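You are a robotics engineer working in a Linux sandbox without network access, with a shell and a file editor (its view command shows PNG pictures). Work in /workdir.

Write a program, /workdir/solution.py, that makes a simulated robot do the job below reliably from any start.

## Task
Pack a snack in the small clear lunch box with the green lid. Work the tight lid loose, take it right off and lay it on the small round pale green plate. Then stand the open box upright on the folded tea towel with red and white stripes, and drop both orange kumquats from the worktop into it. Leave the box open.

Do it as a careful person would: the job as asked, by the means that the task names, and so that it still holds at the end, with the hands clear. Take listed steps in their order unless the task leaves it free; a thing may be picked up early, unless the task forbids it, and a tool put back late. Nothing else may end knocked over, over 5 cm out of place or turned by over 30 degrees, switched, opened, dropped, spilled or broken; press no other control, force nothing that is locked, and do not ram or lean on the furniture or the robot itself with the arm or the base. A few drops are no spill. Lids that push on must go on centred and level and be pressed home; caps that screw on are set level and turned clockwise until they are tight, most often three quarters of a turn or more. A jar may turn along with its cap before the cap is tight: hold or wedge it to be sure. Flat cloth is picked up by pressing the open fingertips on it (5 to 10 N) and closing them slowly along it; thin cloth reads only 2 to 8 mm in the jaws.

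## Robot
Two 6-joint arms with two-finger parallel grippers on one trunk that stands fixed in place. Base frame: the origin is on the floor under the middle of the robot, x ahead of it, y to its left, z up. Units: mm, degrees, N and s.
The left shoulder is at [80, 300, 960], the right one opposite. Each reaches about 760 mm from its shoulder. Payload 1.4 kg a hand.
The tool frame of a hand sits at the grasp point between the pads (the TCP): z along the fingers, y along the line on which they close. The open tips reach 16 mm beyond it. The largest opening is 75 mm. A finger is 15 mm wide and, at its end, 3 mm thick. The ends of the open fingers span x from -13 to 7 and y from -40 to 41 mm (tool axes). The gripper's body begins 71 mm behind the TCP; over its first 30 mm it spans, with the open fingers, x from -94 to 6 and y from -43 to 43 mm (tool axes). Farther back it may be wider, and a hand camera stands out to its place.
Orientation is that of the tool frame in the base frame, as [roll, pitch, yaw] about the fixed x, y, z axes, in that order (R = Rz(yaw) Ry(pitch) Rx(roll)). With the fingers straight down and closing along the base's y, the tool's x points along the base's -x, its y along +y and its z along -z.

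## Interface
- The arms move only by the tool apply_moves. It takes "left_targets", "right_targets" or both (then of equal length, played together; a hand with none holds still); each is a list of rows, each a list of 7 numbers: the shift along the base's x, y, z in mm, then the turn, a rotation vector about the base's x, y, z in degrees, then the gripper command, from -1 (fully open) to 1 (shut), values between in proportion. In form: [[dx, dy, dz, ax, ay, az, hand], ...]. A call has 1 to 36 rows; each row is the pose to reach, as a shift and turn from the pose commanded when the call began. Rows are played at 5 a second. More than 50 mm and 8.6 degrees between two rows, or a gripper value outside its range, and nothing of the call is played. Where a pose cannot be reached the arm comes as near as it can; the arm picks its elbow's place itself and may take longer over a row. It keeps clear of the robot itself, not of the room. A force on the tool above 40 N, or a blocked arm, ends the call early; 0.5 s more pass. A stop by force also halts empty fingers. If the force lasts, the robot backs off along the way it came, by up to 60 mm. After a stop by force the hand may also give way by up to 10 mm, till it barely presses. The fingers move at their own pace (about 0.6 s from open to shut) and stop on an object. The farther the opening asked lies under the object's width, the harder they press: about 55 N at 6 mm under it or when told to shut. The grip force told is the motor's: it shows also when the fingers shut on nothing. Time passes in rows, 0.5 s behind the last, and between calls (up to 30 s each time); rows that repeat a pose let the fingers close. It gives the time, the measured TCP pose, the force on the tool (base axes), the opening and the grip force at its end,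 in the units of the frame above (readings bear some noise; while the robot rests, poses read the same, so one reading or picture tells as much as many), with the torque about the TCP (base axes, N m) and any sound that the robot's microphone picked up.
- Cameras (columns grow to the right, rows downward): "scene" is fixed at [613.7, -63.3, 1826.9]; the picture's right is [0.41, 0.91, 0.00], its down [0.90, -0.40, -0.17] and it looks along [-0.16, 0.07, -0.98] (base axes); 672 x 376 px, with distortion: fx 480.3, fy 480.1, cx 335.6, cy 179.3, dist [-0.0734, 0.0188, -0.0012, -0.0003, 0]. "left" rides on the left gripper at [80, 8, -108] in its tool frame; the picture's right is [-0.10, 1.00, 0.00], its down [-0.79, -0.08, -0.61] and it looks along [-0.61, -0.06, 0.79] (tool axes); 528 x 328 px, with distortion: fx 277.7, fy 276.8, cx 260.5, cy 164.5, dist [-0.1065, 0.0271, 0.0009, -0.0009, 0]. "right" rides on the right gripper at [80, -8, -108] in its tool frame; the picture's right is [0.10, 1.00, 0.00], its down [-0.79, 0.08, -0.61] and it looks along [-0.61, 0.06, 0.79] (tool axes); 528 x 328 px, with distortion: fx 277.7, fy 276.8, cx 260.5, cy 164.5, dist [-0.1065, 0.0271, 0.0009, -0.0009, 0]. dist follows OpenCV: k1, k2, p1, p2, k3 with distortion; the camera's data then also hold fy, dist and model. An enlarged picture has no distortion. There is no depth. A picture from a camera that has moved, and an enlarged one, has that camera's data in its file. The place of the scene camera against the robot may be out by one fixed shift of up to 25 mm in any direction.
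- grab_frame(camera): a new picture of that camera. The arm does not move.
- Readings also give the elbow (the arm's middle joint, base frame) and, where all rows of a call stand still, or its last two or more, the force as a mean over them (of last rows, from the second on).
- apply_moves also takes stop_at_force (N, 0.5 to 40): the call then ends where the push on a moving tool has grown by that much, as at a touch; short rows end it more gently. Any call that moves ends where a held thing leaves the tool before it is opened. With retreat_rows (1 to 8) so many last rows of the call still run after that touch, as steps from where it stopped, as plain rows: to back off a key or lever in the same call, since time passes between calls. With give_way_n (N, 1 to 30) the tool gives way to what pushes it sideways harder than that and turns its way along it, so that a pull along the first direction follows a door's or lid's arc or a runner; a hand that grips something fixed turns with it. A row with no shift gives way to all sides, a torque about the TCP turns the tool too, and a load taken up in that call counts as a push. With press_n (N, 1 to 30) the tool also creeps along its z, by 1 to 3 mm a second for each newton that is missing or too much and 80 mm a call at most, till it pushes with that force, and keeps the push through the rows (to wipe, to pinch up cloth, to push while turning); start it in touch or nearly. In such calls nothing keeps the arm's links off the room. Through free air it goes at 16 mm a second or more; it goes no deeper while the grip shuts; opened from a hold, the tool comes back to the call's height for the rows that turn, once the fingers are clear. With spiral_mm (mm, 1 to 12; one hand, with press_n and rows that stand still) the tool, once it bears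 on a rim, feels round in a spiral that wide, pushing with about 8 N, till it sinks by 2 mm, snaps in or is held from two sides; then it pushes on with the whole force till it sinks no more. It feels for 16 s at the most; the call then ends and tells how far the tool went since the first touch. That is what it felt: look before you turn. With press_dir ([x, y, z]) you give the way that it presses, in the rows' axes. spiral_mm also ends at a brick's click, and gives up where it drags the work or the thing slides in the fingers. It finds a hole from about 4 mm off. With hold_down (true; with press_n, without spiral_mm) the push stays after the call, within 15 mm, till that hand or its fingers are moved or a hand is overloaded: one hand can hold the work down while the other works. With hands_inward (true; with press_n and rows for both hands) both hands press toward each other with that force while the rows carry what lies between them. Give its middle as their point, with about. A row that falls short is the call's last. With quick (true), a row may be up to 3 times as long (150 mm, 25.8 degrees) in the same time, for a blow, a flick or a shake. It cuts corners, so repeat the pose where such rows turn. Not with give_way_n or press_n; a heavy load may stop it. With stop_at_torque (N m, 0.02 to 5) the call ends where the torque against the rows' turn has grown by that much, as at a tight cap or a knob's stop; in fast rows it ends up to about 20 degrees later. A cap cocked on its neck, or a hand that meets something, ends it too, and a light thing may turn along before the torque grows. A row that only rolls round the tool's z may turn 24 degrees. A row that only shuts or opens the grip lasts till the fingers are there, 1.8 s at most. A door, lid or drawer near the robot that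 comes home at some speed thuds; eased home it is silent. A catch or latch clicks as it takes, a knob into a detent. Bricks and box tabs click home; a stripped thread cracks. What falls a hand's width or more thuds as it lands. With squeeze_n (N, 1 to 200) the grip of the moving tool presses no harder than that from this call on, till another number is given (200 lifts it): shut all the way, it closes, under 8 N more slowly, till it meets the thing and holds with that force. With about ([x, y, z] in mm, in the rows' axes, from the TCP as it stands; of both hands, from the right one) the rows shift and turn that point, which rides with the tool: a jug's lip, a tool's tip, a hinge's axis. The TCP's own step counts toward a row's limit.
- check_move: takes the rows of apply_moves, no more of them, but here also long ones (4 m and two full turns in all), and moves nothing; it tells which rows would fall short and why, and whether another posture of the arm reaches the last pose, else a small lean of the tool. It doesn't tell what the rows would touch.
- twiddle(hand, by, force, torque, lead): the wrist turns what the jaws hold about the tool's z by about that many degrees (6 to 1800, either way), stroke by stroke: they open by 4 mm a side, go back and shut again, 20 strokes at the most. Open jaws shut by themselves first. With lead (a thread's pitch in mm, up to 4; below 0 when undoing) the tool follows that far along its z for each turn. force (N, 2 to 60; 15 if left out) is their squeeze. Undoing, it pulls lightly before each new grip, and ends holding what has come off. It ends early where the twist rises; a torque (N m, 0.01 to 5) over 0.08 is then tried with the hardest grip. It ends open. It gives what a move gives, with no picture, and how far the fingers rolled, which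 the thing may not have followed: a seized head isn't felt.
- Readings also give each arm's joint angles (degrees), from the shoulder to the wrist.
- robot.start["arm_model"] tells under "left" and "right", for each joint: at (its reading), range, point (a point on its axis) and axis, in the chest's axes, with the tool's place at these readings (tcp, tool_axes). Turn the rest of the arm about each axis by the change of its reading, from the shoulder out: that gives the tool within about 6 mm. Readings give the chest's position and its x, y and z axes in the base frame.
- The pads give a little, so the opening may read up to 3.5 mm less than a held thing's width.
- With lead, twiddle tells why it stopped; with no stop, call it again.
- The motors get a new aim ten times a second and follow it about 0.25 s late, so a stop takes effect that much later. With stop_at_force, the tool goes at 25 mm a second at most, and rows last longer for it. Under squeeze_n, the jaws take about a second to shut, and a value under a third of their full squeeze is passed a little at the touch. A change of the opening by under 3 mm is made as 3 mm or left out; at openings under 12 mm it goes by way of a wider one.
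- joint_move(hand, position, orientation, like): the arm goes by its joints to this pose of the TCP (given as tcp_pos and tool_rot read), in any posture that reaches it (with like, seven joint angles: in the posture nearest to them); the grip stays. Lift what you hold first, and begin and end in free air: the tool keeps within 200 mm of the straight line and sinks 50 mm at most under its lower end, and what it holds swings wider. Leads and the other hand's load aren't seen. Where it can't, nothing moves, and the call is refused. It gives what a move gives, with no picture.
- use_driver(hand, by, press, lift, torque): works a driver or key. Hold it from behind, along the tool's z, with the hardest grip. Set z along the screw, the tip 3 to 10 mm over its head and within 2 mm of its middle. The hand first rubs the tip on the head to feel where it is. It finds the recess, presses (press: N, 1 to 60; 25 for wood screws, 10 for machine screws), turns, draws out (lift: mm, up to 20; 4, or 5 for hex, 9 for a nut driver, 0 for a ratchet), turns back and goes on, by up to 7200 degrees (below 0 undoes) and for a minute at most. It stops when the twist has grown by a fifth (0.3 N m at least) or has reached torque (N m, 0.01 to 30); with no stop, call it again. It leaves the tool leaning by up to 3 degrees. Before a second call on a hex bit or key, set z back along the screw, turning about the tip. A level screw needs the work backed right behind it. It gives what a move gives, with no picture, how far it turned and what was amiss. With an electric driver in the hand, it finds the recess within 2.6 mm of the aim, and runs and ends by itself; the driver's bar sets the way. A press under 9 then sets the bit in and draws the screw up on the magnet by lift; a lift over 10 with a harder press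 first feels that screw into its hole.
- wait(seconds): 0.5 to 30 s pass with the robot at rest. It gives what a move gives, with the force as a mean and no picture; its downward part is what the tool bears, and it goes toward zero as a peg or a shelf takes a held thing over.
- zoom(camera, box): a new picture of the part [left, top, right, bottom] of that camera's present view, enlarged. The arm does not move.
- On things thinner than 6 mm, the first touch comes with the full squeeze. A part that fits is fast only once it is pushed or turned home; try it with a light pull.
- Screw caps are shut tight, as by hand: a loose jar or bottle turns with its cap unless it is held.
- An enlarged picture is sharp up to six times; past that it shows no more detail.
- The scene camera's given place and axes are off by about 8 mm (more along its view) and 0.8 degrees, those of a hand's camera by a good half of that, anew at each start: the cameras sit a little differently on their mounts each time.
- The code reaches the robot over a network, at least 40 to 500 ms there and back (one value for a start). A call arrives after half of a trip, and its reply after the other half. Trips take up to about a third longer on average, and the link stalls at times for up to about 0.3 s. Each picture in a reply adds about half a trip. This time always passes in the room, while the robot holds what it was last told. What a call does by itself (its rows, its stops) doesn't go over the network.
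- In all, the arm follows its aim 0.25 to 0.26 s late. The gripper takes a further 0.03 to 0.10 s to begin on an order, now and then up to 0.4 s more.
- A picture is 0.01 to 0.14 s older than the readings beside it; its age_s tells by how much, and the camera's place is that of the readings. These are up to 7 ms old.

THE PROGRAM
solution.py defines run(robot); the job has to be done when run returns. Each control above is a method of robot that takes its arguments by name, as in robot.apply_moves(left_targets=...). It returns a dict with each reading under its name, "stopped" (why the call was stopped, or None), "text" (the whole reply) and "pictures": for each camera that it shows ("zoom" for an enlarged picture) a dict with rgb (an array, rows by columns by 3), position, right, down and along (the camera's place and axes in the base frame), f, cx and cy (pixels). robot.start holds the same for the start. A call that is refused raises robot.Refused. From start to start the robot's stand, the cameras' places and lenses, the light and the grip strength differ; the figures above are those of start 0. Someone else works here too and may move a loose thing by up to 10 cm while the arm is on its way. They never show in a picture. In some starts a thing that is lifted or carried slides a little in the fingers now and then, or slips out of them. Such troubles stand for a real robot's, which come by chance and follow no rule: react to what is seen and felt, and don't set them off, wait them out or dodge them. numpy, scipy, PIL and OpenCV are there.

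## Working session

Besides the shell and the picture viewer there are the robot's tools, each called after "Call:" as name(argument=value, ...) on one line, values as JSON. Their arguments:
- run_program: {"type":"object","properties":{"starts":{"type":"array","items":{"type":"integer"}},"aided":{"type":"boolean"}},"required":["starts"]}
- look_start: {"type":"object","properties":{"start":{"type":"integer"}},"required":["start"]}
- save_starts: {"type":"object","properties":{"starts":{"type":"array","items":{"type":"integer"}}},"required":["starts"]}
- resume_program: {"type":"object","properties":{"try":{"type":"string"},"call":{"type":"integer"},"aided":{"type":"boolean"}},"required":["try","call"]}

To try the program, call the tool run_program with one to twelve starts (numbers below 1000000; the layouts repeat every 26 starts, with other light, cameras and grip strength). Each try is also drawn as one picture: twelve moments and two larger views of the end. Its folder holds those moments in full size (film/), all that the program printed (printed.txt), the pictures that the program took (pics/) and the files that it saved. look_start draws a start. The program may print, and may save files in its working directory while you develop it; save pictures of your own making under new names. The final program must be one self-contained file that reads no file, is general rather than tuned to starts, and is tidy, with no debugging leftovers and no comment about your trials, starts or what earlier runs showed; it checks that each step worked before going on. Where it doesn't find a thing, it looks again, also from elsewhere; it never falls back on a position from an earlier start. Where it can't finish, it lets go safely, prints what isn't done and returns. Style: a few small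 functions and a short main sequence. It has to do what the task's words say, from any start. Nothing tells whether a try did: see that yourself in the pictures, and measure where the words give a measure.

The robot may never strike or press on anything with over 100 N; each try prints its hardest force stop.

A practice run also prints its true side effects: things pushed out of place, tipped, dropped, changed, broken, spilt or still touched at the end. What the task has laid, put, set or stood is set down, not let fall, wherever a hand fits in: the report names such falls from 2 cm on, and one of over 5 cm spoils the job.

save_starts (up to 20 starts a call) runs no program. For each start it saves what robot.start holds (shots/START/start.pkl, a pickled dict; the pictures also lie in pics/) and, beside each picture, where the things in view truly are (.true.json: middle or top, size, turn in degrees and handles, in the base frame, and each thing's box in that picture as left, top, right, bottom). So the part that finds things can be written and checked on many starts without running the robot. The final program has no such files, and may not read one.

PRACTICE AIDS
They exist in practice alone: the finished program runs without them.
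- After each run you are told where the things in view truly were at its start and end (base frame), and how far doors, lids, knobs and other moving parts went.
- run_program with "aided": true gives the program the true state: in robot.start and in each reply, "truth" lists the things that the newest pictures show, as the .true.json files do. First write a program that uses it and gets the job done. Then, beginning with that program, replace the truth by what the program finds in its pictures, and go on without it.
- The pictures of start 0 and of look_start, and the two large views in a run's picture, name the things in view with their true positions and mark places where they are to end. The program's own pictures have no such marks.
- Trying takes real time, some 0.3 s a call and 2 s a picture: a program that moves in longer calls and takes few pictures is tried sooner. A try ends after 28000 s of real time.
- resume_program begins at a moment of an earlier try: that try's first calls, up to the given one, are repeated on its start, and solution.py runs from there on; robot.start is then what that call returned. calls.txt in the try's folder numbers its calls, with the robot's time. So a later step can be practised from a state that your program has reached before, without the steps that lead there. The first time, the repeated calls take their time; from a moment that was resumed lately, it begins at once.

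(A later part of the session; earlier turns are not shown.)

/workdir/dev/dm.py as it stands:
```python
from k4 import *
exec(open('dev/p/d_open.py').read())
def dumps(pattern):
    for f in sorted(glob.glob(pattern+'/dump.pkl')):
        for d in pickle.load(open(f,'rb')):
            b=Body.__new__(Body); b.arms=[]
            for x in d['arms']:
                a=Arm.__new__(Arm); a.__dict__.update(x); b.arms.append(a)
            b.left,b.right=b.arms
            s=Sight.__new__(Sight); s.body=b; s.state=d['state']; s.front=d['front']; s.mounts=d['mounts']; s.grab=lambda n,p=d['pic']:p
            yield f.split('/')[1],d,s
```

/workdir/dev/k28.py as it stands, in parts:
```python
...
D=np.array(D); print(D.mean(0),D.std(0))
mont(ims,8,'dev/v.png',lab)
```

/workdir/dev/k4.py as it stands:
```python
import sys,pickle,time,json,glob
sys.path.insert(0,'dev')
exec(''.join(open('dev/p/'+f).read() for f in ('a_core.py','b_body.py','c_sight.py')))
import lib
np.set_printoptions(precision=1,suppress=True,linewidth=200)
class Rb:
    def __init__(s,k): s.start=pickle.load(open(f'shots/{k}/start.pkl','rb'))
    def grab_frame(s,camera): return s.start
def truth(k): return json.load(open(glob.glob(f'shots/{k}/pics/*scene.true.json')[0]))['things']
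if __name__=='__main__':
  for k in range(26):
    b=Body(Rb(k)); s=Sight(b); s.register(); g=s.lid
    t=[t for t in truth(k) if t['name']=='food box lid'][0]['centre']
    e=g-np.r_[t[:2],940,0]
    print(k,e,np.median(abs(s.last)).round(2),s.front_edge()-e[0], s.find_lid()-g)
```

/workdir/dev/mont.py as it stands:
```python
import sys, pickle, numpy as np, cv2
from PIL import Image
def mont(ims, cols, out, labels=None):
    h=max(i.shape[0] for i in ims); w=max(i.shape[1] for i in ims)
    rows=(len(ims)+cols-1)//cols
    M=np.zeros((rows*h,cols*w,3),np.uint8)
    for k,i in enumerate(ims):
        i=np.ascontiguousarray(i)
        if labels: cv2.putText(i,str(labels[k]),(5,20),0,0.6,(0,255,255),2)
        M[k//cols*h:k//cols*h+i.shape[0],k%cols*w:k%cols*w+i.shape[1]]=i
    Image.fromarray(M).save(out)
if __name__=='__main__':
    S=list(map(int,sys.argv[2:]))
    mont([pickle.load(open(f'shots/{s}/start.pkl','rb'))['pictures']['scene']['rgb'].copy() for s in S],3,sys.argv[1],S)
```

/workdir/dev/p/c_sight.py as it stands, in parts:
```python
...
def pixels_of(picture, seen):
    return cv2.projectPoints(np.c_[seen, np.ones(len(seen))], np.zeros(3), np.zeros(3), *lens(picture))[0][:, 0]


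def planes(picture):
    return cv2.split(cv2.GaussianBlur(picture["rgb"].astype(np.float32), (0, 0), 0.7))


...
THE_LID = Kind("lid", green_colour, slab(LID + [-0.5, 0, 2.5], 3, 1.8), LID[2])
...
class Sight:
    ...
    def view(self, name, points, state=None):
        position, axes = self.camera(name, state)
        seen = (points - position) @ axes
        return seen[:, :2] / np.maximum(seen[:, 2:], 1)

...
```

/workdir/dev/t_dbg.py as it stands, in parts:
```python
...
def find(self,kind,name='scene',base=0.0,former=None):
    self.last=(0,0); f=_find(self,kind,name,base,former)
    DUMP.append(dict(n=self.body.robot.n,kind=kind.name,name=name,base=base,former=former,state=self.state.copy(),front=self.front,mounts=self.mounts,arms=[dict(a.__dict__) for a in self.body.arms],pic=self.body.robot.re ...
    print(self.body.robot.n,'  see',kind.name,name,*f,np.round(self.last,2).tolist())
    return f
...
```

```bash
cd /workdir; grep -B14 -m1 "lay_lid: the lid" runs/038_start35/log.txt | cut -c1-130; sed -n '/CK stand_box/,/in box 1/p' runs/038_start40/log.txt | cut -c1-130; cat > dev/k31.py <<'E'
from dm import *
from mont import mont
L=[(d,s) for r,d,s in dumps('runs/038_start35') if d['kind']=='lid' and abs(d['base']-20)<1]
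d,s=L[0]; pic=d['pic']; sc,m=THE_LID.colour(*planes(pic))
print(s.find(THE_LID,base=20),s.last)
u,v=pixels_of(pic,s.view('scene',np.array([[605,-330,890.]])))[0].astype(int)
c=lambda a:cv2.resize(a[v-55:v+55,u-55:u+55],None,fx=3,fy=3,interpolation=cv2.INTER_NEAREST)
print(pic['rgb'][v,u],pic['rgb'][v+33,u+12])
mont([c(pic['rgb']),c(np.dstack([m*255]*3).astype(np.uint8)),c(np.dstack([np.clip(sc*3+60,0,255)]*3).astype(np.uint8))],3,'dev/v.png',['']*3)
E
python3 dev/k31.py
```

```text
73   see lid scene [ 605.9 -128.3  937.4    0.3] [1.0, 1.0]
74 111s pinch_lid:702<lay_lid:763 r [ 571.  -127.7  941.8] w30.1 F[-3 -1  3]
75 114s grip:265<pinch_lid:703 r [ 572.1 -127.3  938.1] w3.1 F[-2 -1  1]
76 115s lay_lid:763<persist:878 r [ 572.6 -129.4  957.9] w3.1 F[ 2  2 -1]
77   see lid scene [ 606.5 -130.2  960.1    0.7] [0.92, 0.99]
78   see plate scene [ 604.7 -327.9  888.   -73.9] [1.0, 0.37]
79 118s home_in:610<lay_lid:767 r [ 572.4 -328.2  959. ] w3.1 F[ 2  0 -2]
80   see plate scene [0, 0]
81 120s lay_lid:769<persist:878 r [ 570.2 -325.9  928.6] w3.1 F[ 0  0 -3]
82 122s lay_lid:770<persist:878 r [ 573.2 -325.7  906.7] w3.1 F[-1  0  3]
83 124s let_go:272<lay_lid:771 r [ 573.9 -325.7  908.2] w16.2 F[-3  0  2]
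84 126s lay_lid:772<persist:878 r [ 565.6 -324.2  893.6] w24.1 F[ 0  0 -2]
85 127s lay_lid:773<persist:878 r [ 527.6 -327.5  911.1] w24.1 F[ 2  0 -1]
88   see lid scene [0.81, 0.24]
lay_lid: the lid is not where it was put
CK stand_box call 86
87   see box scene [639.4 -79.7 933.   -0.8] [1.0, 1.02]
88   see tea towel scene [666.6 121.1 884.   89.4] [1.0, 1.0]
89 130s home_in:610<stand_box:797 l [654.9  -8.4 965.7] w36.1 F[-4  3 -1]
90   see box scene [0, 0]
91 132s stand_box:798<persist:878 l [656.   -9.2 908.4] w36.1 F[ 3 -1  1]
92 133s stand_box:798<persist:878 l [654.   -9.6 911.5] w36.1 F[-5  4 -2]
93 136s grip:265<stand_box:799 l [654.   -9.6 912. ] w2.5 F[-3  2  1]
94 137s stand_box:800<persist:878 l [650.7  -9.5 951.4] w2.5 F[ 7 -4  0]
95   see tea towel scene [667.  121.  884.   89.7] [0.97, 1.0]
96 140s stand_box:802<persist:878 l [680.2 195.1 943.8] w2.5 F[ 9 -2  0]
97 141s stand_box:802<persist:878 l [680.4 192.2 951.8] w2.5 F[11 -2  0]
98 143s stand_box:803<persist:878 l [680.7 190.  926. ] w2.5 F[1 0 1]
99 145s let_go:272<stand_box:804 l [682.8 189.  928.8] w30.5 F[-2  1  1]
100 146s stand_box:805<persist:878 l [685.1 190.9 990.3] w30.5 F[0 0 0]
102   see box scene [664.8 129.1 950.   -0.2] [1.0, 1.04]
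CK fill_box call 102
103   see box scene [664.8 129.2 950.   -0.2] [0.99, 1.04]
104   in box 0
105   see kumquat scene [535.4  21.6 893.   14.2] [536.2 101.9 893.    1.4] [1.0, 0.98]
106 155s home_in:610<pack_kumquat:825 l [537.4  99.5 917.9] w56.6 F[-3  2  0]
107   see kumquat left [541.2  93.7 893.   63.9] [539.9   6.6 893.   46.1] [0.93, 0.96]
108 157s pack_kumquat:826<fill_box:849 l [546.1  93.5 875. ] w56.6 F[0 1 1]
109 160s grip:265<pack_kumquat:827 l [545.3  92.9 872.9] w26.3 F[-1  1  1]
110 162s pack_kumquat:828<fill_box:849 l [543.7  92.6 982.6] w26.3 F[ 1  0 -2]
111 164s pack_kumquat:830<fill_box:849 l [693.6 150.3 975.3] w26.3 F[-5  0  0]
112   see box scene [0.63, 0.32]
113 166s pack_kumquat:832<fill_box:849 l [696.2 154.3 907.6] w26.3 F[ 8 -2  1]
114 168s let_go:272<pack_kumquat:833 l [695.5 152.4 907.1] w40.3 F[ 7 -2  0]
115 170s pack_kumquat:834<fill_box:849 l [691.2 140.6 972.1] w40.3 F[ 7 -2  1]
117   see box scene [663.5 143.7 950.   -1.4] [0.81, 1.04]
118   in box 1
[] (0.813953488372093, 0.240133192083642)Traceback (most recent call last):
  File "/workdir/dev/k31.py", line 8, in <module>
    print(pic['rgb'][v,u],pic['rgb'][v+33,u+12])
          ~~~~~~~~~~^^^^^
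IndexError: index 379 is out of bounds for axis 0 with size 376
```

View /workdir/dev/v.png

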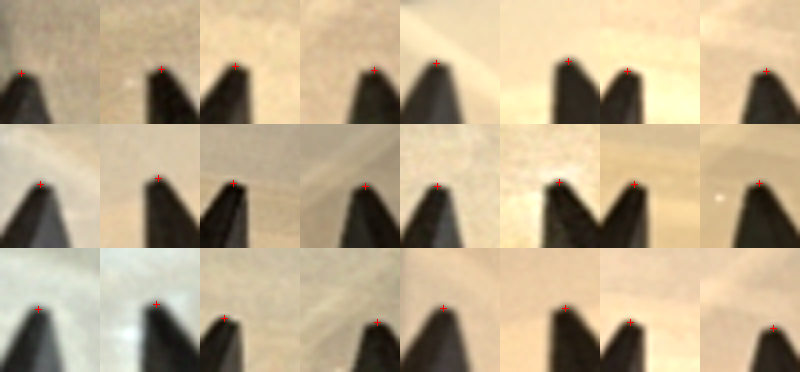

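```bash
cd /workdir; cat dev/mk.sh; wc -l dev/p/*; cat dev/p/a_core.py dev/p/b_body.py
```

```text
#!/bin/sh
cd /workdir; cat dev/p/*.py "$@" > solution.py; python3 -m py_compile solution.py
  190 dev/p/a_core.py
   82 dev/p/b_body.py
  265 dev/p/c_sight.py
  362 dev/p/d_open.py
  899 total
"""Opens the lunch box, lays its lid on the plate, stands the box on the towel and puts the kumquats in.

Units are mm, degrees and N. A pose is a pair (position, rotation matrix) in the base frame.
"""
from collections import namedtuple
from contextlib import suppress

import cv2
import numpy as np
from scipy.optimize import least_squares

X, Y, Z = np.eye(3)
BOX = np.array([104.0, 144.0, 66.0])        # sizes of the things
LID = np.array([110.0, 150.0, 4.0])
PLATE = np.array([160.0, 160.0, 20.0])
TOWEL = np.array([162.0, 158.0, 17.0])
KUMQUAT = np.array([26.0, 26.0, 26.0])

PRIES = (8, 21), (11, 24), (14, 27), (17, 28), (20, 28), (23, 28)   # squeeze on the box, and flick of the jaws

MAX_OPENING = 75.0
TIP = np.array([0.0, 0.0, 16.0])            # fingertips, in the tool frame
TIP_CORNER = np.array([-7.0, 0.0, 16.0])    # their corner away from the camera
PINCH = np.array([-1.0, 0.0, 9.5])          # where a kumquat lies between the pads
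REST = np.array([340.0, 310.0, 1030.0])     # where the left hand waits; the right one opposite
JOINTS = [0, 1, 3, 4, 5, 6]                 # the readings hold a dummy third joint
STIFFNESS = np.array([80.0, 80.0, 80.0, 10.0, 10.0, 10.0])  # N m per radian
STILL, MAX_LAG = 0.12, 2.5                  # joint angles: too small to bother with; most that friction holds back


class Failed(Exception):
    """A step that could not be done."""


# ---------------------------------------------------------------- geometry

def rot(vector):
    return cv2.Rodrigues(np.radians(np.asarray(vector, float)))[0]


def rotvec(matrix):
    return np.degrees(cv2.Rodrigues(matrix)[0][:, 0])


def aim(heading, tilt, roll=0.0):
    """Tool orientation: the fingers lean from straight down by tilt, toward heading."""
    return rot(heading * Z) @ rot((180 - tilt) * Y) @ rot(roll * Z)


def bearing(vector):
    return np.degrees(np.arctan2(vector[1], vector[0]))


def apart(one, other):
    return np.linalg.norm(one[:2] - other[:2])


def slab(size, radius, bevel):
    """Points that span a level slab with round corners and bevelled edges, from the middle of its top."""
    angles = np.radians(np.arange(5.625, 360, 11.25))
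    ring = np.c_[np.cos(angles), np.sin(angles)]
    corners = np.sign(ring) * (np.array(size[:2]) / 2 - radius)
    levels = ((0, bevel), (-bevel, 0), (bevel - size[2], 0), (-size[2], bevel))
    return np.vstack([np.c_[corners + (radius - inset) * ring, np.full(len(ring), z)] for z, inset in levels])


def placed(points, place):
    """Points of a thing that stands at place = (x, y, z, yaw)."""
    return points @ rot(place[3] * Z).T + place[:3]


def tool_at(point, orientation, part=np.zeros(3)):
    """The pose that puts a part of the tool at a point."""
    return point - orientation @ part, orientation


def outside(model, points):
    """How far each 2D point lies outside the convex hull of the model points."""
    hull = model[cv2.convexHull((model * 1000).astype(np.float32), returnPoints=False)[:, 0]]
    edges = np.roll(hull, -1, 0) - hull
    normals = np.c_[edges[:, 1], -edges[:, 0]] / (np.linalg.norm(edges, axis=1)[:, None] + 1e-12)
    return (points @ normals.T - (hull * normals).sum(1)).max(1)


def area(points):
    return cv2.contourArea(cv2.convexHull((points * 1000).astype(np.float32))) if len(points) > 2 else 0.0


def rectangle(points):
    """The place of the least rectangle round level points, with its long side along y; and its length."""
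    centre, sides, angle = cv2.minAreaRect(points[:, :2].astype(np.float32))
    return np.r_[centre, points[0, 2], (angle + 90 * (sides[0] < sides[1])) % 180 - 90], max(sides)


def robust_fit(misfit, mean, root, coarse=None):
    """Values near mean (covariance root @ root.T) with the least misfit in pixels; also their covariance."""
    unit = np.eye(root.shape[1])
    u = np.zeros(len(unit))
    for scale in (40, 30, 20, 10, 5, 2.5, 1.2, 0.7, 0.7):
        measure = coarse if coarse and scale > 20 else misfit
        r = measure(mean + root @ u)
        slope = np.array([measure(mean + root @ (u + 1e-3 * e)) - r for e in unit]).T * 1e3
        weight = 1 / (scale ** 2 + r ** 2)
        hessian = slope.T @ (slope * weight[:, None]) + unit
        u -= np.linalg.solve(hessian, slope.T @ (weight * r) + u)
    return mean + root @ u, root @ np.linalg.solve(hessian, root.T)


# ---------------------------------------------------------------- arms

class Arm:
    """Kinematics of one arm, with what was last read from it and asked of it."""

    def __init__(self, start, name):
        model = start["arm_model"][name]
        self.name = name
        self.side = 1 if name == "left" else -1
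        self.zero, self.limits, self.axes, self.points = (
            np.array(model[key], float)[JOINTS] for key in ("at", "range", "axis", "point"))
        self.points += start["chest position"]
        self.tool = np.add(model["tcp"], start["chest position"]), np.transpose(model["tool_axes"])
        self.offsets = np.zeros(6)      # true joint angles less their readings
        self.lag = np.zeros((2, 6))     # how far a joint stops from its command, going down and going up
        self.read(start)
        self.command = self.joints.copy()
        self.opening = MAX_OPENING
        self.taken_at = None            # the pose in which the jaws took what they hold

    def read(self, reply):
        self.joints = np.array(reply[self.name + "_joint angles"], float)[JOINTS]
        self.width = reply[self.name + "_width"]

    def chain(self, joints):
        """Tool position and orientation, and each joint's axis and place."""
        turn, shift, axes, places = np.eye(3), np.zeros(3), [], []
        for axis, point, angle in zip(self.axes, self.points, joints - self.zero):
            axes.append(turn @ axis)
            places.append(turn @ point + shift)
            turn = turn @ rot(axis * angle)
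            shift = places[-1] - turn @ point
        return turn @ self.tool[0] + shift, turn @ self.tool[1], np.array(axes), np.array(places)

    def pose(self):
        return self.chain(self.joints + self.offsets)[:2]

    def solve(self, position, orientation, spare=0.5):
        """Joint readings that bring the tool to a pose, or None if it is out of reach."""
        def miss(joints):
            p, r = self.chain(joints + self.offsets)[:2]
            return np.r_[p - position, 3 * rotvec(r @ orientation.T)]
        fit = least_squares(miss, self.zero, bounds=(self.limits[:, 0] + spare, self.limits[:, 1] - spare))
        return fit.x if np.linalg.norm(fit.fun) < 0.5 else None

    def reach(self, position, orientation):
        joints = self.solve(position, orientation)
        if joints is None:
            raise Failed(f"the {self.name} hand cannot reach {np.round(position)}")
        return joints

    def miss(self, joints):
        """Distance of the tool from where these readings would put it."""
        return np.linalg.norm(self.chain(joints)[0] - self.chain(self.joints)[0])

    def command_for(self, joints):
        """The command that ends at these readings in spite of friction."""
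        way = joints - self.joints
        lag = np.where(way > 0, self.lag[1], self.lag[0])
        return joints + np.where(abs(way) > STILL, lag, self.command - self.joints)

    def learn_lag(self, way):
        for i in np.flatnonzero(abs(way) > STILL):
            self.lag[int(way[i] > 0), i] = np.clip(self.command[i] - self.joints[i], -MAX_LAG, MAX_LAG)

    def wind_up(self, joints, force):
        """How far the soft joints must be driven past a posture to push with the fingertips."""
        position, orientation, axes, places = self.chain(joints)
        torque = np.cross(axes, position + orientation @ TIP_CORNER - places) @ force / 1000
        return np.degrees(torque / STIFFNESS)

    def rows(self, command, opening, count):
        """Rows that take the joints evenly from the present command to a new one."""
        p0, r0 = self.chain(self.command)[:2]
        poses = [self.chain(q)[:2] for q in np.linspace(self.command, command, count + 1)[1:]]
        jaw_rows = np.clip(abs(opening - self.opening) // 3.5, 1, count)
        grips = 1 - 2 * np.interp(np.arange(count) + 1, [0, jaw_rows], [self.opening, opening]) / MAX_OPENING
        return np.array([[*(p - p0), *rotvec(r @ r0.T), grip] for (p, r), grip in zip(poses, grips)])


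def reachable(arm, poses):
    return all(arm.solve(*pose, spare=2) is not None for pose in poses)


def handiest(arms, tilts, poses):
    """The arm and the least tilt with which all of poses(arm, tilt) are reached."""
    for tilt in tilts:
        for arm in arms:
            if reachable(arm, poses(arm, tilt)):
                return arm, tilt
    raise Failed("it is out of reach")


class Body:
    """Both arms of the robot, moved by true poses."""

    def __init__(self, robot):
        self.robot = robot
        self.arms = self.left, self.right = [Arm(robot.start, name) for name in ("left", "right")]
        self.heard = ""

    def note(self, reply):
        self.heard += " ".join(line for line in reply["text"].splitlines() if line.startswith("heard"))
        return reply

    def play(self, commands, openings, step=30.0, least=1, **options):
        """Drive arms to joint commands and jaws to openings."""
        goals = {arm: (commands.get(arm, arm.command), openings.get(arm, arm.opening))
                 for arm in self.arms if arm in commands or arm in openings}
        if not goals:
            return
        strides = np.abs(np.diff([arm.rows(*goal, 8) for arm, goal in goals.items()], axis=1, prepend=0))
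        pace = max(np.linalg.norm(strides[..., :3], axis=2).max() / step,
                   np.linalg.norm(strides[..., 3:6], axis=2).max() / min(7.0, step / 3))
        count = max(least, int(8 * pace) + 1)
        if count > 35:
            half = {arm: (arm.command + goal[0]) / 2 for arm, goal in goals.items()}
            self.play(half, openings, step, **options)
            return self.play(commands, {}, step, **options)
        for arm, goal in goals.items():
            rows = arm.rows(*goal, count).tolist()
            options[arm.name + "_targets"] = rows + rows[-1:]
        try:
            reply = self.note(self.robot.apply_moves(**options))
        except self.robot.Refused as refusal:
            raise Failed(f"a move was refused: {refusal}") from refusal
        for arm, goal in goals.items():
            arm.command, arm.opening = goal
        for arm in self.arms:
            arm.read(reply)
            if reply["stopped"]:
                arm.command = arm.joints.copy()
        if reply["stopped"]:
            raise Failed(f"a move was stopped: {reply['stopped']}")

    def move(self, poses, opening=None, within=None, **options):
        """Move hands to poses through free air; with within, go on till they are that near."""
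        goals = {arm: arm.reach(*pose) for arm, pose in poses.items()}
        openings = {} if opening is None else dict.fromkeys(poses, opening)
        for _ in range(5):
            ways = {arm: goal - arm.joints for arm, goal in goals.items()}
            commands = {arm: arm.command_for(goal) for arm, goal in goals.items()}
            self.play(commands, openings, **options)
            for arm in goals:
                arm.learn_lag(ways[arm])
            if within is None or all(arm.miss(goal) < within for arm, goal in goals.items()):
                break

    def jaws(self, arms, opening, force):
        """Send jaws to an opening at their own pace."""
        for arm in arms:
            arm.opening = opening
        self.play({}, dict.fromkeys(arms, opening), least=2, squeeze_n=force)

    def grip(self, arm, force, thickness):
        """Shut the jaws on a thing that is at least so thick."""
        self.jaws([arm], 0, force)
        if arm.width < thickness:
            raise Failed(f"the {arm.name} hand took hold of nothing")
        arm.taken_at = arm.pose()

    def let_go(self, arm, opening):
        arm.opening, arm.taken_at = arm.width, None
        self.play({}, {arm: opening}, least=3)
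```

```bash
cd /workdir; cat dev/p/c_sight.py
```

```text
# ---------------------------------------------------------------- pictures

BLEED = 0.4     # pixels by which a bright thing spreads over a dark ground
REACH = 850     # things farther from the robot are not looked at


def lens(picture):
    matrix = np.array([[picture["f"], 0, picture["cx"]], [0, picture.get("fy", picture["f"]), picture["cy"]], [0, 0, 1]])
    return matrix, np.array(picture.get("dist", np.zeros(5)), float)


def rays(picture, pixels):
    """Pixels as points on the plane one unit in front of the camera."""
    return cv2.undistortPointsIter(np.reshape(pixels, (-1, 1, 2)).astype(float), *lens(picture),
                                   None, None, (3, 20, 1e-6))[:, 0]


def pixels_of(picture, seen):
    return cv2.projectPoints(np.c_[seen, np.ones(len(seen))], np.zeros(3), np.zeros(3), *lens(picture))[0][:, 0]


def planes(picture):
    return cv2.split(cv2.GaussianBlur(picture["rgb"].astype(np.float32), (0, 0), 0.7))


def tidied(mask, operation, size):
    mask = cv2.morphologyEx(mask.astype(np.uint8), operation, cv2.getStructuringElement(cv2.MORPH_ELLIPSE, (size, size)))
    return mask * np.float32(100), mask > 0


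def green_colour(red, green, blue):
    score = green - np.maximum(red, blue)
    return score, (score > 0.2 * (green + 8)) & (score > 12)


def pale_green_colour(red, green, blue):
    return green, (green > 70) & (green > 0.9 * red) & (green < 1.25 * red) & (blue < 0.8 * green)


def milky_colour(red, green, blue):
    grey = (green > 60) & (blue > 0.62 * green) & (green > 0.56 * red) & (green < 1.15 * red)
    fruit = tidied(orange_colour(red, green, blue)[1], cv2.MORPH_DILATE, 5)[1]
    return tidied(grey | fruit, cv2.MORPH_OPEN, 13)


def red_stripes(red, green, blue):
    return tidied((red > 55) & (green < 0.55 * red) & (blue > 0.55 * green), cv2.MORPH_CLOSE, 25)


def orange_colour(red, green, blue):
    return red - blue, (red > 65) & (blue < 0.46 * green) & (green > 0.5 * red) & (green < 1.1 * red)


Kind = namedtuple("Kind", "name colour shape height")
THE_LID = Kind("lid", green_colour, slab(LID + [-0.5, 0, 2.5], 3, 1.8), LID[2])
THE_BOX = Kind("box", milky_colour, slab(BOX, 10, 1), BOX[2])
THE_PLATE = Kind("plate", pale_green_colour, slab(PLATE * [1, 1, 0.2], 80, 1), PLATE[2])
THE_TOWEL = Kind("tea towel", red_stripes, slab(TOWEL, 5, 4), TOWEL[2])
A_KUMQUAT = Kind("kumquat", orange_colour, slab(KUMQUAT, 13, 8), KUMQUAT[2])


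def patches(mask, least):
    """The connected parts of a mask with at least so many pixels, each as a mask."""
    mask = cv2.morphologyEx(mask.astype(np.uint8), cv2.MORPH_OPEN, np.ones((3, 3)))
    count, labels, stats, _ = cv2.connectedComponentsWithStats(mask)
    return [labels == i for i in range(1, count) if stats[i, cv2.CC_STAT_AREA] >= least]


def outline(score, patch, count=70):
    """Points on the edge of a patch, put to a fraction of a pixel where the score falls to half."""
    contours = cv2.findContours(patch.astype(np.uint8), cv2.RETR_EXTERNAL, cv2.CHAIN_APPROX_NONE)[0]
    points = max(contours, key=len)[:, 0].astype(float)
    along = np.roll(points, -3, 0) - np.roll(points, 3, 0)
    normals = np.c_[-along[:, 1], along[:, 0]] / (np.linalg.norm(along, axis=1)[:, None] + 1e-9)
    keep = np.flatnonzero((points > 5).all(1) & (points < np.array(patch.shape[::-1]) - 6).all(1))
    keep = keep[::max(1, len(keep) // count)]
    if len(keep) < 12:
        return None
    steps = np.arange(-4, 4.01, 0.25)
    across = (points[keep, None] + normals[keep, None] * steps[:, None]).astype(np.float32)
    profile = cv2.remap(score, across[..., 0], across[..., 1], cv2.INTER_LINEAR)
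    low, high = profile[:, -4:].mean(1)[:, None], profile[:, 2:10].max(1)[:, None] * 0.96
    share = np.clip((profile - low) / np.maximum(high - low, 1), 0, 1)
    share[np.arange(len(steps)) < share.argmax(1)[:, None]] = 1
    return points[keep] + normals[keep] * (share.sum(1) * 0.25 - 4.125 - BLEED)[:, None]


class Sight:
    """The cameras, and a running estimate of how far they and the joints are from their readings.

    Each picture of the lid, whose size is known, refines that estimate together with the lid's place.
    """

    OFFSETS = {"left": np.r_[0:6], "right": np.r_[6:12]}
    MOUNTS = {"left": np.r_[12:18], "right": np.r_[18:24], "scene": np.r_[24:30]}
    PLAY, PLACE = np.r_[30:36], np.r_[36:40]
    DOUBT = np.r_[[0.8, 1, 1.2, 2, 2, 2.5] * 2, [4.5, 4.5, 4.5, 0.45, 0.45, 0.45] * 2, 15, 15, 15, 0.05, 0.05, 0.6,
                  0.25, 0.06, 0.06, 0.1, 0.3, 0.25, 60, 60, 60, 20]
    DRIFT = 0.08

    def __init__(self, body):
        self.body = body
        self.mounts = {}
        for name, picture in body.robot.start["pictures"].items():
            position, axes = picture["position"], np.c_[picture["right"], picture["down"], picture["along"]]
            if name != "scene":
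                tool, turn = getattr(body, name).tool
                position, axes = turn.T @ (position - tool), turn.T @ axes
            self.mounts[name] = position, rot(rotvec(axes))
        self.state = np.zeros(len(self.DOUBT))
        self.spread = np.diag(self.DOUBT ** 2)
        self.front = 0.0

    @property
    def lid(self):
        return self.state[self.PLACE].copy()

    @property
    def worktop(self):
        return self.lid[2] - LID[2] - BOX[2]

    def grab(self, camera):
        return self.body.note(self.body.robot.grab_frame(camera=camera))["pictures"][camera]

    def camera(self, name, state=None):
        """True position and axes of a camera."""
        state = self.state if state is None else state
        mount = state[self.MOUNTS[name]]
        position, axes = self.mounts[name][0] + mount[:3], rot(mount[3:]) @ self.mounts[name][1]
        if name == "scene":
            return position, axes
        arm = getattr(self.body, name)
        tool, turn = arm.chain(arm.joints + state[self.OFFSETS[name]] + state[self.PLAY])[:2]
        return tool + turn @ position, turn @ axes

    def view(self, name, points, state=None):
        position, axes = self.camera(name, state)
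        seen = (points - position) @ axes
        return seen[:, :2] / np.maximum(seen[:, 2:], 1)

    def on_level(self, name, seen, height):
        """Where rays of a camera meet a level plane."""
        position, axes = self.camera(name)
        ways = np.c_[seen, np.ones(len(seen))] @ axes.T
        return position + ways * ((height - position[2]) / np.minimum(ways[:, 2], -1e-3))[:, None]

    def forget(self, part, value, doubt):
        self.spread[part, :] = self.spread[:, part] = 0
        self.spread[part, part] = np.square(doubt)
        self.state[part] = value

    def take_in(self, name, picture, seen):
        """Refine the estimate with the lid's outline as a camera saw it; tells whether it fitted."""
        def misfit(state):
            return outside(self.view(name, placed(THE_LID.shape, state[self.PLACE]), state), seen) * picture["f"]

        def off_centre(state):
            model = self.view(name, placed(THE_LID.shape, state[self.PLACE]), state)
            return np.tile(model.mean(0) - seen.mean(0), len(seen)) * picture["f"]

        self.forget(self.PLAY, 0, self.DOUBT[self.PLAY])
        if name in self.OFFSETS:
            self.spread[self.OFFSETS[name], self.OFFSETS[name]] += self.DRIFT ** 2
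        for coarse in (None, off_centre):
            state, spread = robust_fit(misfit, self.state, np.linalg.cholesky(self.spread), coarse)
            if np.mean(abs(misfit(state)) < 1.2) > 0.6:
                self.state, self.spread = state, (spread + spread.T) / 2
                for arm in self.body.arms:
                    arm.offsets = state[self.OFFSETS[arm.name]]
                return True
        return False

    def refine(self, name):
        """Look at the lid where it is thought to be; tells whether it was seen."""
        picture = self.grab(name)
        score, mask = THE_LID.colour(*planes(picture))
        expected = self.view(name, placed(THE_LID.shape, self.lid))
        near = [patch for patch in patches(mask, 150)
                if outside(expected, rays(picture, np.argwhere(patch).mean(0)[::-1]))[0] < 0.25]
        return bool(near) and self.take_in(
            name, picture, rays(picture, outline(score, max(near, key=lambda patch: score[patch].sum()))))

    def register(self):
        """Tie the scene camera to the lid, whose distance is told by its size."""
        picture = self.grab("scene")
        score, mask = THE_LID.colour(*planes(picture))
        eye = self.camera("scene")[0]
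        for patch in sorted(patches(mask, 400), key=lambda patch: -score[patch].sum())[:1]:
            seen = rays(picture, outline(score, patch))
            place, length = rectangle(self.on_level("scene", seen, eye[2] - 1000))
            self.state[self.PLACE] = np.r_[eye + (place[:3] - eye) * LID[1] / length, place[3]]
            return self.take_in("scene", picture, seen)
        return False

    def plan_view(self, place, xs, ys):
        """Red, green and blue as the scene camera sees them on a level grid round a place."""
        picture = self.grab("scene")
        grid = np.stack(np.meshgrid(xs, ys, [0.0]), -1).reshape(-1, 3)
        pixels = pixels_of(picture, self.view("scene", placed(grid, place))).reshape(len(ys), -1, 2).astype(np.float32)
        return [cv2.remap(plane, pixels, None, cv2.INTER_LINEAR, borderMode=cv2.BORDER_REPLICATE)
                for plane in planes(picture)]

    def dark_from(self, place, xs, ys):
        """The x, counted from a place, at which the dark worktop begins."""
        grey = np.log(10 + self.plan_view(place, xs, ys)[1])
        return xs[2 + (grey[:, :-4] - grey[:, 4:]).clip(-0.6, 0.6).mean(0).argmax()]

    def find_front(self):
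        """Find the worktop's front edge, on the robot's side of the box."""
        foot = np.r_[self.lid[:2], self.worktop, 0]
        self.front = foot[0] + self.dark_from(foot, np.arange(-260, -50, 1.5), np.arange(-350, 450, 8))

    def drawn_back(self, lid):
        """How far the lid lies drawn off the box toward the robot, going by where the box ends behind it."""
        return self.dark_from(lid, np.arange(45, 125), np.arange(-40, 41, 4)) - BOX[0] / 2

    def kumquats_in(self, box):
        """How many kumquats lie in the open box, going by the orange area there."""
        fruit_level = box - np.r_[0, 0, BOX[2] - 0.6 * KUMQUAT[2], 0]
        red, green, blue = self.plan_view(fruit_level, *(np.arange(2 - side / 2, side / 2 - 1) for side in BOX[:2]))
        blueness = blue / (green + 1)
        return round(np.sum((blueness < 0.78 * np.median(blueness)) & (red > green)) / (np.pi * KUMQUAT[0] ** 2 / 4))

    def match(self, name, picture, seen, shape, top, former):
        """The level place of a shape that best fits an outline; None if the outline is of something else."""
        def misfit(place):
            return outside(self.view(name, placed(shape, place)), seen) * picture["f"]

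        def share(points, place):
            return area(points) / area(self.view(name, placed(shape, place)))

        guess = rectangle(self.on_level(name, seen, top + shape[:, 2].mean()))[0]
        guess[2] = top
        if guess[0] < self.front or np.linalg.norm(guess[:2]) > REACH or not 0.3 < share(seen, guess) < 2:
            return None
        slack = (2.5 + np.ptp(shape[:, 1]) / 100) * picture["f"] / np.linalg.norm(guess[:3] - self.camera(name)[0])
        fits = [robust_fit(misfit, start, np.diag([40.0, 40, 0, 20])[:, [0, 1, 3]])[0]
                for start in (former, guess) if start is not None and apart(start, guess) < np.ptp(shape[:, 1]) / 2]
        place = max(fits, key=lambda fit: np.sum(abs(misfit(fit)) < slack))
        fitting = seen[abs(misfit(place)) < slack]
        self.last = len(fitting) / len(seen), share(fitting, place)
        return place if len(fitting) > 0.5 * len(seen) and share(fitting, place) > 0.35 else None

    def find(self, kind, name="scene", base=0.0, former=None):
        """The places of all things of a kind that a camera now sees, if they stand so high over the worktop."""
        picture = self.grab(name)
        score, mask = kind.colour(*planes(picture))
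        outlines = [outline(score, patch) for patch in patches(mask, np.ptp(kind.shape[:, 0]) ** 2 / 25)]
        top = self.worktop + base + kind.height
        places = [self.match(name, picture, rays(picture, pixels), kind.shape, top, former)
                  for pixels in outlines if pixels is not None]
        return [place for place in places if place is not None]

    def follow_lid(self, place):
        """Take note that the lid now lies at about this place."""
        self.forget(self.PLACE[[0, 1, 3]], place[[0, 1, 3]], [15.0, 15.0, 5.0])
        self.refine("scene")

    def vantage(self, arm, target, orientation, distance):
        """The tool pose with this orientation from which the hand's camera sees target above the fingers."""
        position, axes = self.mounts[arm.name]
        ray = orientation @ axes @ [0, -0.32, 0.95]
        return target - distance * ray - orientation @ position, orientation
```

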